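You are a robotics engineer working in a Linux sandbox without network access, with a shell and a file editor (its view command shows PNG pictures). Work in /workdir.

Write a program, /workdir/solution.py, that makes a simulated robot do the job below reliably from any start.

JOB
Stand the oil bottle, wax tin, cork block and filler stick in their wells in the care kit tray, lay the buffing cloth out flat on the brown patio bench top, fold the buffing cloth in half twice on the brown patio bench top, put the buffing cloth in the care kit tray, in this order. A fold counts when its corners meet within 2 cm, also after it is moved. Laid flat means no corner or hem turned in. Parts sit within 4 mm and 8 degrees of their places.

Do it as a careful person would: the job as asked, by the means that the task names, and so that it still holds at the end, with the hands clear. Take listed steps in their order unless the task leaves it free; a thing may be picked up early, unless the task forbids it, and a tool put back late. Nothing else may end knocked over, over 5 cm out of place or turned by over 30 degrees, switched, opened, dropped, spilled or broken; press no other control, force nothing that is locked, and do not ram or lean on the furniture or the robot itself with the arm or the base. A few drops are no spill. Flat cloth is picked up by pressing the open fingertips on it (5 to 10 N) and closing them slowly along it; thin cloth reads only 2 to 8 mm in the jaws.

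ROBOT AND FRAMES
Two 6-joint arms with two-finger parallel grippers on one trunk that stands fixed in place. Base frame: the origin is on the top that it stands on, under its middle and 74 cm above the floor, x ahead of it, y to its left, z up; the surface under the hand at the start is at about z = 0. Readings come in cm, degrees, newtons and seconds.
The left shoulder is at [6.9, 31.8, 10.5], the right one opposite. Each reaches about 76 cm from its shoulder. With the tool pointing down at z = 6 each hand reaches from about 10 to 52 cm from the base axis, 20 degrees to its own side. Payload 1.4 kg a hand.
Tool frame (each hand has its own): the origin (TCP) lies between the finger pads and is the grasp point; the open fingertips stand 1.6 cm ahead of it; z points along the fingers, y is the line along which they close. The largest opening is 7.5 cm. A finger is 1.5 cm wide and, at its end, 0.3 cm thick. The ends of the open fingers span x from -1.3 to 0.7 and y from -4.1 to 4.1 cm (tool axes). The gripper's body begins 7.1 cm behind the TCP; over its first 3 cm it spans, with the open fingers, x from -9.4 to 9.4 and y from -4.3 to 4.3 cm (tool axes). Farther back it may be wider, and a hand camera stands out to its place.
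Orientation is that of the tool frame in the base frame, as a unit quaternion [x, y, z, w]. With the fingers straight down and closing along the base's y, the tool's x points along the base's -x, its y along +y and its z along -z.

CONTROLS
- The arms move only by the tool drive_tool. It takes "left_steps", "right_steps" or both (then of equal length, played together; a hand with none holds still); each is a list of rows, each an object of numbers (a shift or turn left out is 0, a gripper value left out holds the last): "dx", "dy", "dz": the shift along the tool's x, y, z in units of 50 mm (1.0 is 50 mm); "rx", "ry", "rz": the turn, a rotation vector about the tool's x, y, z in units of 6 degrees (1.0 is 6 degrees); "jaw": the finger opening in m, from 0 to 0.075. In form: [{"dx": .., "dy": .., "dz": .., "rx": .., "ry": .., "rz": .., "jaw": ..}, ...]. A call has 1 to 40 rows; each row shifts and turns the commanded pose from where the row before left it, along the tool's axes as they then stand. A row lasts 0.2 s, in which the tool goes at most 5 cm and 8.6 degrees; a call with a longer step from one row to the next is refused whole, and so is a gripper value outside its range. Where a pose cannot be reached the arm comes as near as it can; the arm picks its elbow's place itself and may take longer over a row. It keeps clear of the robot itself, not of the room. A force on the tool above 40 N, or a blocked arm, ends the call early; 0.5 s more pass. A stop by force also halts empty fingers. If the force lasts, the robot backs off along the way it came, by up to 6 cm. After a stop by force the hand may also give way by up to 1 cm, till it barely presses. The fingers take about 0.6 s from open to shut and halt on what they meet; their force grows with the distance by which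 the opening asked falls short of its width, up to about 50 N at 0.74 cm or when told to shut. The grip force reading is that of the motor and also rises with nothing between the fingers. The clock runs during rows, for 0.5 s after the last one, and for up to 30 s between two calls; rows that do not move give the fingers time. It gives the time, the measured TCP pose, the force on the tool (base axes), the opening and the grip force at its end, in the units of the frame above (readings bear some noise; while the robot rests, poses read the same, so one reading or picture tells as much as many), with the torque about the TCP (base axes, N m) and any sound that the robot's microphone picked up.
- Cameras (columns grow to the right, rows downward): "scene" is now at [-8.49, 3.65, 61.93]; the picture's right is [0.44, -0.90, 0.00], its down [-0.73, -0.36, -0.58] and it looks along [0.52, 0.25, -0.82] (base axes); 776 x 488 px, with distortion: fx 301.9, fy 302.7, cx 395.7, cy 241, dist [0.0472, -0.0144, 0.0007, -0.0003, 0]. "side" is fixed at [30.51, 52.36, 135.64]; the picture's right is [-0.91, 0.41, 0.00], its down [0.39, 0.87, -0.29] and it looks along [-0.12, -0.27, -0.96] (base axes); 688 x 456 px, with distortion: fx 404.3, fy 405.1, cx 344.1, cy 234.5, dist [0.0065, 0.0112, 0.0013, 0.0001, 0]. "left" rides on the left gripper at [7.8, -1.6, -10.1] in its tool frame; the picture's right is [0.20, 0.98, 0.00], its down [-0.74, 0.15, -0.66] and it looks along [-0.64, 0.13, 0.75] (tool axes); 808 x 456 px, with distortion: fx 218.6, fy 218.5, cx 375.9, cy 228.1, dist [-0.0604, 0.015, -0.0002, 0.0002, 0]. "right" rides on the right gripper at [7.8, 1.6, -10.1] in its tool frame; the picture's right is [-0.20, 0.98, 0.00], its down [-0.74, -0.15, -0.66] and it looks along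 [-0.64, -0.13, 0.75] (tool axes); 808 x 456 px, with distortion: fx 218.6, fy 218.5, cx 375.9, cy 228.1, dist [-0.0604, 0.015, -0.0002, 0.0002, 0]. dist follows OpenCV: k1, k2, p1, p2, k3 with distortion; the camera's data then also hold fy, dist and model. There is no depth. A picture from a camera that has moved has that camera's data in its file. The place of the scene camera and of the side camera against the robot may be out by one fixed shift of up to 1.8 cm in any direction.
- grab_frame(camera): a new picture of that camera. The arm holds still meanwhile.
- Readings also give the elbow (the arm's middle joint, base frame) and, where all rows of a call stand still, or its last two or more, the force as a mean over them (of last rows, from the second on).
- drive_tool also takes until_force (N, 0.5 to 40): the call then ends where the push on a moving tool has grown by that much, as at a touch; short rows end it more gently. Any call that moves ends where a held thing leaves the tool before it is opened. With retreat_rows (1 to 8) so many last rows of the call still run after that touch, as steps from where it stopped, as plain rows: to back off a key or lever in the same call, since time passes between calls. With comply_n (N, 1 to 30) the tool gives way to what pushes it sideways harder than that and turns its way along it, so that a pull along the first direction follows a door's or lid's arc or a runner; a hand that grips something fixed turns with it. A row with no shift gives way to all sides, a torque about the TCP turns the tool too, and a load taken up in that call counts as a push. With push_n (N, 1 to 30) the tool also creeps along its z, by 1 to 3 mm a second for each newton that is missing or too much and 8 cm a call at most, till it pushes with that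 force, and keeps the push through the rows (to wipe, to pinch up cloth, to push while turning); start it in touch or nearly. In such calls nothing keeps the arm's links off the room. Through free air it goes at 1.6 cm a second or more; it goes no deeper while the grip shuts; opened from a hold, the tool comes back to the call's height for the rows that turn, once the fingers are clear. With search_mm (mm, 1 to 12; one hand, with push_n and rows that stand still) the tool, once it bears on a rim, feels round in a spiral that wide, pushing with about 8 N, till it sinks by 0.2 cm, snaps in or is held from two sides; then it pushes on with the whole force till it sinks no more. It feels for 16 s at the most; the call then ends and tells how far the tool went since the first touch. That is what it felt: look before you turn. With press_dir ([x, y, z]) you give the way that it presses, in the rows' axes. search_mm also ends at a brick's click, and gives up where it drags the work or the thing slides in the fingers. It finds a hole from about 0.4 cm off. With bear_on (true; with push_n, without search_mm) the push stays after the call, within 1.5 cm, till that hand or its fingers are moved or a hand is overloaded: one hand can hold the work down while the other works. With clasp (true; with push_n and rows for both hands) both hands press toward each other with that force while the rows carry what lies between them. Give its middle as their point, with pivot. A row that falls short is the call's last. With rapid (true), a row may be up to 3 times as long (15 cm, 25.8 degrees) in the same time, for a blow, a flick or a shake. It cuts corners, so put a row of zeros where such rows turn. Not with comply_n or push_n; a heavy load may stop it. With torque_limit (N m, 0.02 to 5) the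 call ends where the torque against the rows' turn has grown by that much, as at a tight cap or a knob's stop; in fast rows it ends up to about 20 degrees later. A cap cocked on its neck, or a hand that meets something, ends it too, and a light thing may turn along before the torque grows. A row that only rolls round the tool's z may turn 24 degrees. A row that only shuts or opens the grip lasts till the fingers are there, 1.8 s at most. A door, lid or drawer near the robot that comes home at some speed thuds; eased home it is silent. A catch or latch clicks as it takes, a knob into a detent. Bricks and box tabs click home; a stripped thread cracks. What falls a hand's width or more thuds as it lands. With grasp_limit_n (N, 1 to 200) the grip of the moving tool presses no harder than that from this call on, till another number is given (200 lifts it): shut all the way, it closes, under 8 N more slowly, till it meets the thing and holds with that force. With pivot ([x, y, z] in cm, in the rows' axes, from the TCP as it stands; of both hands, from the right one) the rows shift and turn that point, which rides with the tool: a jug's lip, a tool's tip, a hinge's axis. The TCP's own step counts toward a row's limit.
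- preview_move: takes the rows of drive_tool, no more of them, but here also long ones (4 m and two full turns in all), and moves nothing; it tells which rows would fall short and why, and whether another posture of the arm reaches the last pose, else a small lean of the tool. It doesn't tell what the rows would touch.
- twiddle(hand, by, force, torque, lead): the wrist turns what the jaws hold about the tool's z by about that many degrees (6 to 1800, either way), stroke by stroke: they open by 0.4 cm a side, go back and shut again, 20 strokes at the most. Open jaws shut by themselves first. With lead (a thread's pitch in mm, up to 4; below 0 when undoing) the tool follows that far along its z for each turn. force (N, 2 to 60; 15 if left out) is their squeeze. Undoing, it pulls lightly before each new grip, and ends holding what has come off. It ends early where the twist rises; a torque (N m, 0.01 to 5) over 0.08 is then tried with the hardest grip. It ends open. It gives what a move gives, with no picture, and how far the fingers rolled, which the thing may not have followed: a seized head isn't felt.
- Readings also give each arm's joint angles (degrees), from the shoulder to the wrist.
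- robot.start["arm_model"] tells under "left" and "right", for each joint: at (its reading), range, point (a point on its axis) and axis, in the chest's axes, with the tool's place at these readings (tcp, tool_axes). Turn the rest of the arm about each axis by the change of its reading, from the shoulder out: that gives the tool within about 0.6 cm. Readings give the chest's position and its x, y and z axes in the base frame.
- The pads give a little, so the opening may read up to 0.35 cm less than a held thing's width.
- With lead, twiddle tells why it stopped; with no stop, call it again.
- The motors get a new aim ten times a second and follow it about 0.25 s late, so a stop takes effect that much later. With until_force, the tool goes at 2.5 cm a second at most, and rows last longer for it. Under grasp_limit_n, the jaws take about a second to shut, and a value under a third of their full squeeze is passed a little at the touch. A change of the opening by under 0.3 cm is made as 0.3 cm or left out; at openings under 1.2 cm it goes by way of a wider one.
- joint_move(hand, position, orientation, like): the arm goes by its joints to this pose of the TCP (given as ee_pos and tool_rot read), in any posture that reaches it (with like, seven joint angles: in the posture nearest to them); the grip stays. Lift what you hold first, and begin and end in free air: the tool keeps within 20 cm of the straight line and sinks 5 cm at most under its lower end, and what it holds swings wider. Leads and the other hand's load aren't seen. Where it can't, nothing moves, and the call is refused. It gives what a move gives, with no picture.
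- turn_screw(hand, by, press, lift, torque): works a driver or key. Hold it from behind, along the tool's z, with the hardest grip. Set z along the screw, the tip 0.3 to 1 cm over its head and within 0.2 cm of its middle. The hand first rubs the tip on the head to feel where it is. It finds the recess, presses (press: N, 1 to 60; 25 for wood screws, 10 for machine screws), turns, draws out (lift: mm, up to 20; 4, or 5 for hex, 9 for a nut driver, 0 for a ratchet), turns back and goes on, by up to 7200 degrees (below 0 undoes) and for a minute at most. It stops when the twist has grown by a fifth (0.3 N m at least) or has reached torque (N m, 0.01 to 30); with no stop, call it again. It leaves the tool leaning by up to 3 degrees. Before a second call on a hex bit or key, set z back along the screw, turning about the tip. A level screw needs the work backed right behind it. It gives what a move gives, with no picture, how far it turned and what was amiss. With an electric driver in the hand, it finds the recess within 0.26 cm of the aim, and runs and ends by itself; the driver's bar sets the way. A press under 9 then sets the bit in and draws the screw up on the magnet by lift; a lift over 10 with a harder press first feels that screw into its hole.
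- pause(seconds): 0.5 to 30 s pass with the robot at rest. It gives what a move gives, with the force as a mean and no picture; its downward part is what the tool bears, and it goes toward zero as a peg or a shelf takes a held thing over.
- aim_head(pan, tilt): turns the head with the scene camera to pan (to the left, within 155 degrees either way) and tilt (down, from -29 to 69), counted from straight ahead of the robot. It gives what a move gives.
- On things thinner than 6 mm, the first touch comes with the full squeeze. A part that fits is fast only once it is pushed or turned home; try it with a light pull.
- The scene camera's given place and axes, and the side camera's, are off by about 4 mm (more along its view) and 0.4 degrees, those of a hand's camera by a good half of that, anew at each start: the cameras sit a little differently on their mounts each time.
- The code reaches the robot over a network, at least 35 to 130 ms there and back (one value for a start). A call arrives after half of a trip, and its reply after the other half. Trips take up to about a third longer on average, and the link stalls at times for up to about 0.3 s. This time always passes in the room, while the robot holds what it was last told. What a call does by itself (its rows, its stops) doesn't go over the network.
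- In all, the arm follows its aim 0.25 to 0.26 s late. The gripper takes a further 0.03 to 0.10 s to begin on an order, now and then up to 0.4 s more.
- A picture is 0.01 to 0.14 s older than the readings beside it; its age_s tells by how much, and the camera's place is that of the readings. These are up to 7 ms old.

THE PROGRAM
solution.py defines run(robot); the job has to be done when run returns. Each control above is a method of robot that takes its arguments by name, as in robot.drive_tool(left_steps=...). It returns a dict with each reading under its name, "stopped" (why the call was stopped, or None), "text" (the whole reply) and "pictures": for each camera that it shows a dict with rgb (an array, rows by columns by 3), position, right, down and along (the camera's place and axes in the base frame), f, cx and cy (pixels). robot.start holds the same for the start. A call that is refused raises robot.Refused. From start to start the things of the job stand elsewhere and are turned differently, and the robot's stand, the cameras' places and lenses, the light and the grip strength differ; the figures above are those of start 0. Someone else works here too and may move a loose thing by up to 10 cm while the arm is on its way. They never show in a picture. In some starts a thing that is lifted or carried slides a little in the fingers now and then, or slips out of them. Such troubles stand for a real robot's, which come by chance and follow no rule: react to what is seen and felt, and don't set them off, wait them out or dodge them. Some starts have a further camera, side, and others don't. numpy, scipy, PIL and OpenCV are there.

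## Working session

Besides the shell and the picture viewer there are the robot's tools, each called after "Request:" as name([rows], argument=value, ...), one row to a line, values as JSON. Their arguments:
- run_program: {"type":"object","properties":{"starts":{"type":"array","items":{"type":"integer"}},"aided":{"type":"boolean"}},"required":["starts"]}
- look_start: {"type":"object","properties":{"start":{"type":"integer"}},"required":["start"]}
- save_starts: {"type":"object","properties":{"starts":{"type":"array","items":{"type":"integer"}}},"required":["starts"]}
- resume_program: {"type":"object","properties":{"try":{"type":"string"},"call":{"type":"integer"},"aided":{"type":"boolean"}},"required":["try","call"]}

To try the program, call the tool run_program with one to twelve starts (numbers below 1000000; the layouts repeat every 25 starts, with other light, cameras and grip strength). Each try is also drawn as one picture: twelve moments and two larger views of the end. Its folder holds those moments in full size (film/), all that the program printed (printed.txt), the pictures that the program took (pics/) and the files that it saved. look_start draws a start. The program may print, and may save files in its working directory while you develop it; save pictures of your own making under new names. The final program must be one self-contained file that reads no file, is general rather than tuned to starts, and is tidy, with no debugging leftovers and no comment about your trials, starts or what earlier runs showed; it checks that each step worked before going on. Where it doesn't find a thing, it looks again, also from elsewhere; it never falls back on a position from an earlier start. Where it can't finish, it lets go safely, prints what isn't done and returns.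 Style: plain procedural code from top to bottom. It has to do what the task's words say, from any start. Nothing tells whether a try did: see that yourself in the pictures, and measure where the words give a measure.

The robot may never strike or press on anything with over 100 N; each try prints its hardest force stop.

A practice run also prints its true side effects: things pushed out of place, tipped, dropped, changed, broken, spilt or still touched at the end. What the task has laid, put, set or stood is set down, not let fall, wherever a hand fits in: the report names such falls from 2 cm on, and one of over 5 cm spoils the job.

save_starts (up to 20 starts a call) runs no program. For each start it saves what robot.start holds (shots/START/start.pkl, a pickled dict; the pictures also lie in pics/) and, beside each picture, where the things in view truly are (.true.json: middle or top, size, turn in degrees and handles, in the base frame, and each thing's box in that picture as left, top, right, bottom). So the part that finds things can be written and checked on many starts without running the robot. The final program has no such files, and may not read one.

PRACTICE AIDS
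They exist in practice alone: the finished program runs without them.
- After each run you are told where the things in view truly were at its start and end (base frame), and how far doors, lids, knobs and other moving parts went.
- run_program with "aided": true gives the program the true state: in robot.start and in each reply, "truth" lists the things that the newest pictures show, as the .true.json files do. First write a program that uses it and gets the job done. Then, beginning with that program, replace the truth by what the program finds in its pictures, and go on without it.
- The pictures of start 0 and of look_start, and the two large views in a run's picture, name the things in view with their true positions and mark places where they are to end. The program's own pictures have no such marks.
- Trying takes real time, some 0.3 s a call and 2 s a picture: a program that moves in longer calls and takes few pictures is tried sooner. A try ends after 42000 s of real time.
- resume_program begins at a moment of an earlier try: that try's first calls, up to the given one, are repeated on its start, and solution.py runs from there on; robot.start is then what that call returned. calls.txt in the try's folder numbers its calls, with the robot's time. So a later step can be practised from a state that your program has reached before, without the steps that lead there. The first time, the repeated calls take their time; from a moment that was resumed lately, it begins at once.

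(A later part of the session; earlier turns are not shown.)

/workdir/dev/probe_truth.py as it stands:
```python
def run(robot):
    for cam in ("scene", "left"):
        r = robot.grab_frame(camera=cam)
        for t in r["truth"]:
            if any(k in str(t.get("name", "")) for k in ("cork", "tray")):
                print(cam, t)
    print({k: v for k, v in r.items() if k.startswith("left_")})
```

Request:
resume_program(try="222_start234", call=255, aided=true)

```text
start 234: the program ran to its end; ended at 444 s after 2 calls; force stops 0; side effects: none; picture: runs/225_start234/film.png
truly, at the start (base frame, cm): worktop oil bottle middle [54.4, 25.4, 5.2], turned -25.0 degrees; wax tin middle [54.9, 18.1, 1.9], turned 95.0 degrees; cork block middle [43.8, -7.7, 1.9], turned 152.0 degrees; filler stick middle [58.6, 31.2, 3.4], turned -152.0 degrees; buffing cloth middle [13.7, 60.1, 1.9], its own corners [[26.6, 63.6, 0.1], [14.1, 66.2, 0.1], [3.9, 66.8, 0.1], [7.7, 51.4, 0.2]], 22% lying open; brown patio bench top top [27.0, -15.0, 0.0], turned -90.0 degrees; care kit tray top [28.6, 17.0, 0.6], turned -90.0 degrees; care kit tray middle [32.5, 17.0, 1.8], turned 90.0 degrees
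truly, at the end (base frame, cm): worktop oil bottle middle [44.7, 8.3, 5.8], turned -37.0 degrees; wax tin middle [44.7, 14.9, 2.5], turned 59.0 degrees; cork block middle [44.8, 22.0, 2.4], turned -20.0 degrees; filler stick middle [58.6, 31.2, 3.4], turned -152.0 degrees; buffing cloth middle [13.7, 60.1, 1.9], its own corners [[26.6, 63.6, 0.1], [14.1, 66.2, 0.1], [3.9, 66.8, 0.1], [7.7, 51.4, 0.2]], 22% lying open; brown patio bench top top [27.0, -15.0, 0.0], turned -90.0 degrees; care kit tray top [28.7, 17.0, 0.6], turned -90.0 degrees; care kit carton middle [4.5, -61.0, 5.5], turned 96.0 degrees
scene {'name': 'cork block', 'centre': [44.8, 22.0, 2.4], 'size': [3.6, 5.6, 3.8], 'yaw': -20.0, 'tilt': 90, 'foot_top_z': [0.6, 4.2]}
scene {'name': 'care kit tray', 'top': [28.7, 17.0, 0.6], 'size': [24.0, 23.6], 'yaw': -90.0}
left {'name': 'cork block', 'centre': [44.8, 22.0, 2.4], 'size': [3.6, 5.6, 3.8], 'yaw': -20.0, 'tilt': 90, 'foot_top_z': [0.6, 4.2]}
left {'name': 'care kit tray', 'top': [28.7, 17.0, 0.6], 'size': [24.0, 23.6], 'yaw': -90.0}
{}
```

```bash
cd /workdir; cp solution.py dev/probe_truth.py; cp dev/final_222.py solution.py
```

```text
(no output)
```

```bash
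cd /workdir; cmp solution.py dev/final_222.py && cmp solution.py runs/222_start263/solution.py && echo identical; grep -n -i -E 'trace|truth|open\(|imwrite|pickle|debug|TODO|start [0-9]|earlier run|trial' solution.py; grep -n 'print(' solution.py; python3 -m pyflakes solution.py 2>&1 | head; grep -n -B8 -A10 'stopped' solution.py | sed -n 1,90p; tail -45 solution.py; awk '{print $4,$5,$6,$7}' runs/222_start253/calls.txt | sort | uniq -c; ls runs/222_start253/pics | grep png | tr '\n' ' '
```

```text
identical
1599:def lies_open(job, corner, out):
1975:    if out[0] < 0 and not slack and lies_open(job, corners[k], out):
1984:    return lies_open(job, corners[k], out)
2614:        print(f"Stopped: {trouble}. Not done: {'; '.join(job.undone)}.")
python3.13: No module named pyflakes
613-    return dict(zip(("dx", "dy", "dz", "rx", "ry", "rz"), np.r_[shift, turn].round(6).tolist()))
614-
615-
616-def steps_between(a, b, step, turn):
617-    return max(norm(b[0] - a[0]) / step, norm(rotvec(a[1].T @ b[1])) / turn)
618-
619-
620-def drive(job, rows, **options):
621:    """Play rows; gives why the call was stopped or fell short, and then the arms are commanded to where they are."""
622-    try:
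623-        note(job, job.robot.drive_tool(**{hand + "_steps": steps for hand, steps in rows.items()}, **options))
624-    except job.robot.Refused as refusal:
625-        raise Trouble(refusal)
626:    problem = job.reading["stopped"] or next((line for line in job.reading["text"].splitlines() if "out of reach" in line), None)
627-    if problem:
628:        job.command.update({hand: read_pose(job.reading, hand) for hand in (HANDS if job.reading["stopped"] else rows)})
629-    return problem
630-
631-
632-def send(job, commands, jaws=None, **options):
633-    """Play equally long lists of commanded poses, splitting the steps that are too long for a row.
634-
635-    jaws gives a hand's opening, or a list of openings for its steps. Cloth that shifts between the fingers
636-    stops a call as a lost thing does; then the rest is played on, as it is after a row that only just falls short.
637-    """
638-    count, openings = len(next(iter(commands.values()))), {hand: np.atleast_1d(opening) for hand, opening in (jaws or {}).items()}
--
1711-def ease_off(job, spots, force):
1712-    """Take the weight off pressed fingertips bit by bit before they rise, so that they don't drag the cloth along."""
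1713-    heights, shares = (0.1, 0.1, 0.1, 0.1, 0.5, 1.2, 2.2, 3.2, 4, 4), np.r_[0.7, 0.45, 0.2, np.zeros(7)]
1714-    follow(job, {hand: [must_reach(job, hand, above(pose, z)) for z in heights] for hand, pose in spots.items()},
1715-           forces=dict.fromkeys(spots, shares * force))
1716-
1717-
1718-def shut_along(job, spots, force, opening, pressed=True):
1719:    """Close the pressed fingertips slowly to an opening; should a call be stopped, press again and go on."""
1720-    for _ in range(8):
1721-        try:
1722-            if not pressed:
1723-                bear_down(job, spots, dict.fromkeys(spots, force))
1724-            steps = 1 + int(max(width(job, hand) - opening for hand in spots) / 0.45)
1725-            return set_jaws(job, {hand: np.linspace(width(job, hand), opening, steps + 1)[1:] if opening else [0] * 3
1726-                                  for hand in spots}, grasp_limit_n=200)
1727-        except Trouble:
1728-            pressed = False
1729-

# --------------------------------------------------------------------------- the job


def do_cloth(job):
    """Lay the cloth flat, fold it twice and stow it; where that goes wrong, it is begun again from the flat cloth."""
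    job.edge = bench_edge(job)
    for _ in range(8):
        job.undone = list(CLOTH_STEPS)
        shape = lay_flat(job)
        try:
            job.undone.pop(0)
            fold_again(job, fold_once(job, shape))
            job.undone.pop(0)
            return stow(job)
        except Trouble as trouble:
            problem = trouble
            put_cloth_down(job)
    raise Trouble(problem)


def do_parts(job, later_steps):
    """See to it that each part stands in its well."""
    job.undone = [f"stand the {part.name} in its well" for part in PARTS] + list(later_steps)
    for part in PARTS:
        stand_in_well(job, part)
        job.undone.pop(0)


def run(robot):
    job = begin(robot)
    try:
        rise_clear(job)
        calibrate(job)
        do_parts(job, CLOTH_STEPS)
        job.on_cloth = True
        do_cloth(job)
        job.on_cloth = False
        do_parts(job, ())
    except Trouble as trouble:
        print(f"Stopped: {trouble}. Not done: {'; '.join(job.undone)}.")
        with contextlib.suppress(Trouble):
            if job.on_cloth:
                put_cloth_down(job)
            park(job)
      6 aim_head   
    259 drive_tool   
    101 grab_frame   
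     68 pause   
000_left.png 000_right.png 000_scene.png 000_side.png 005_scene.png 009_left.png 012_left.png 016_left.png 020_left.png 023_left.png 029_right.png 032_right.png 036_right.png 040_right.png 043_right.png 046_scene.png 051_left.png 060_left.png 063_left.png 065_left.png 069_left.png 072_left.png 080_scene.png 081_scene.png 086_left.png 094_left.png 097_left.png 099_left.png 102_left.png 106_left.png 109_left.png 116_scene.png 117_scene.png 122_left.png 130_left.png 132_left.png 135_left.png 138_left.png 141_left.png 148_scene.png 149_scene.png 154_left.png 161_left.png 164_left.png 166_left.png 169_left.png 172_left.png 179_scene.png 181_scene.png 182_scene.png 185_scene.png 206_scene.png 209_left.png 210_right.png 235_scene.png 238_left.png 239_right.png 261_scene.png 270_scene.png 273_left.png 274_right.png 296_scene.png 299_right.png 300_right.png 303_right.png 304_right.png 307_right.png 308_right.png 316_right.png 319_right.png 320_right.png 327_right.png 330_scene.png 340_scene.png 343_left.png 344_right.png 345_left.png 346_right.png 355_left.png 356_right.png 365_scene.png 373_scene.png 376_right.png 377_left.png 385_right.png 396_right.png 398_right.png 403_left.png 409_left.png 410_right.png 412_left.png 413_right.png 424_scene.png 426_scene.png 434_scene.png 442_scene.png 445_right.png 448_right.png 451_left.png 469_scene.png 472_right.png 475_scene.png 476_scene.png 477_scene.png 478_scene.png 
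```

View /workdir/runs/222_start253/film.png

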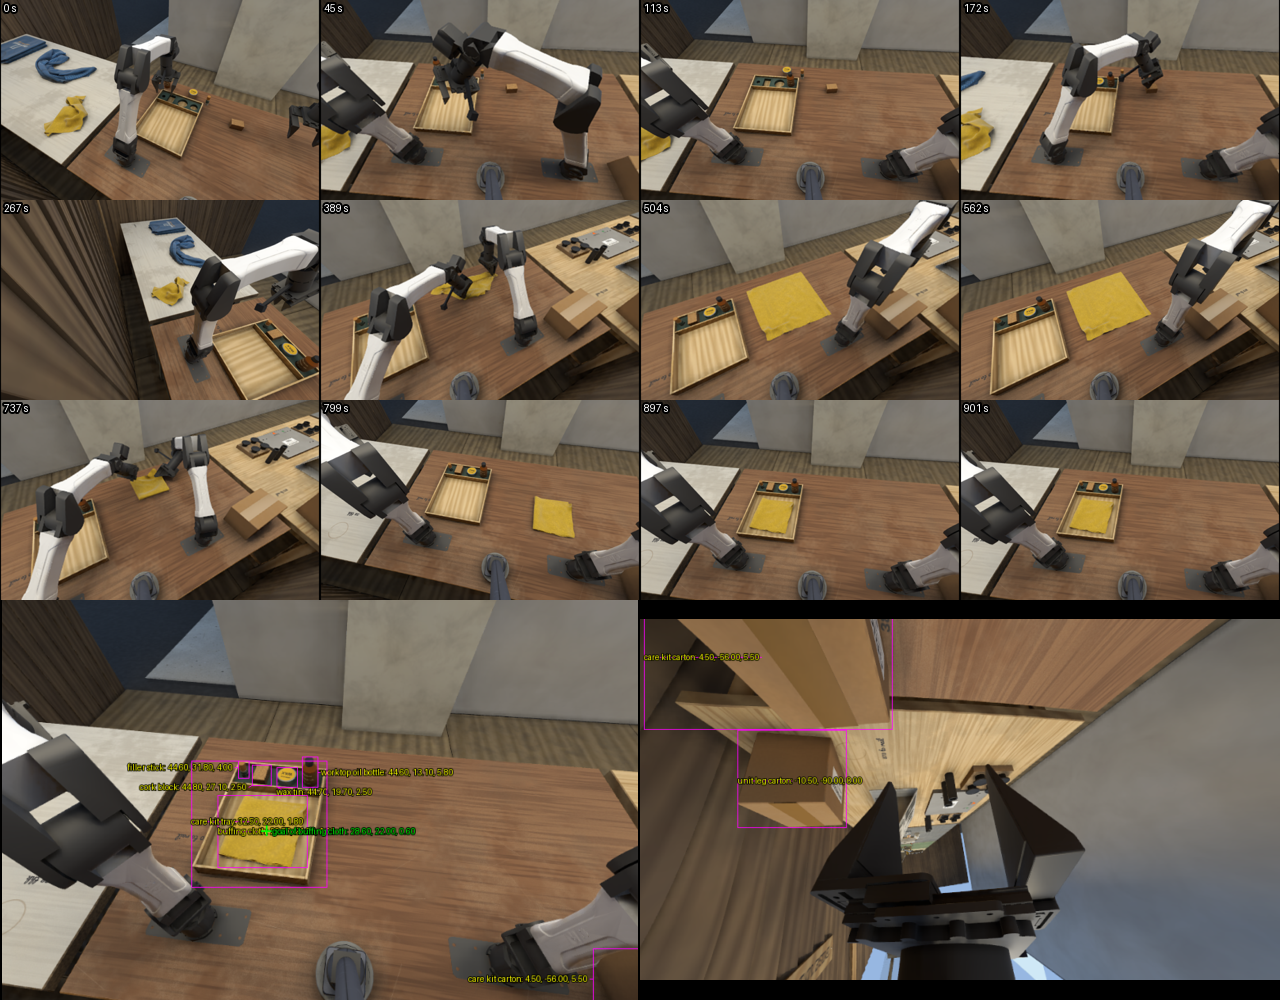

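```bash
cd /workdir; for s in 233 234 235 246 247 248 249 250 253 256 261 263; do echo "$s: $(ls -d runs/*_start$s | xargs -n1 basename | tr '\n' ' ') printed=$(wc -c < runs/222_start$s/printed.txt)"; done; cmp solution.py runs/222_start263/solution.py && python3 -c "import solution; print('ok', callable(solution.run))"
```

```text
233: 222_start233  printed=0
234: 222_start234 223_start234 224_start234 225_start234  printed=0
235: 222_start235  printed=0
246: 222_start246  printed=0
247: 222_start247  printed=0
248: 222_start248  printed=0
249: 222_start249  printed=0
250: 222_start250  printed=0
253: 222_start253  printed=0
256: 222_start256  printed=0
261: 222_start261  printed=0
263: 222_start263  printed=0
ok True
```

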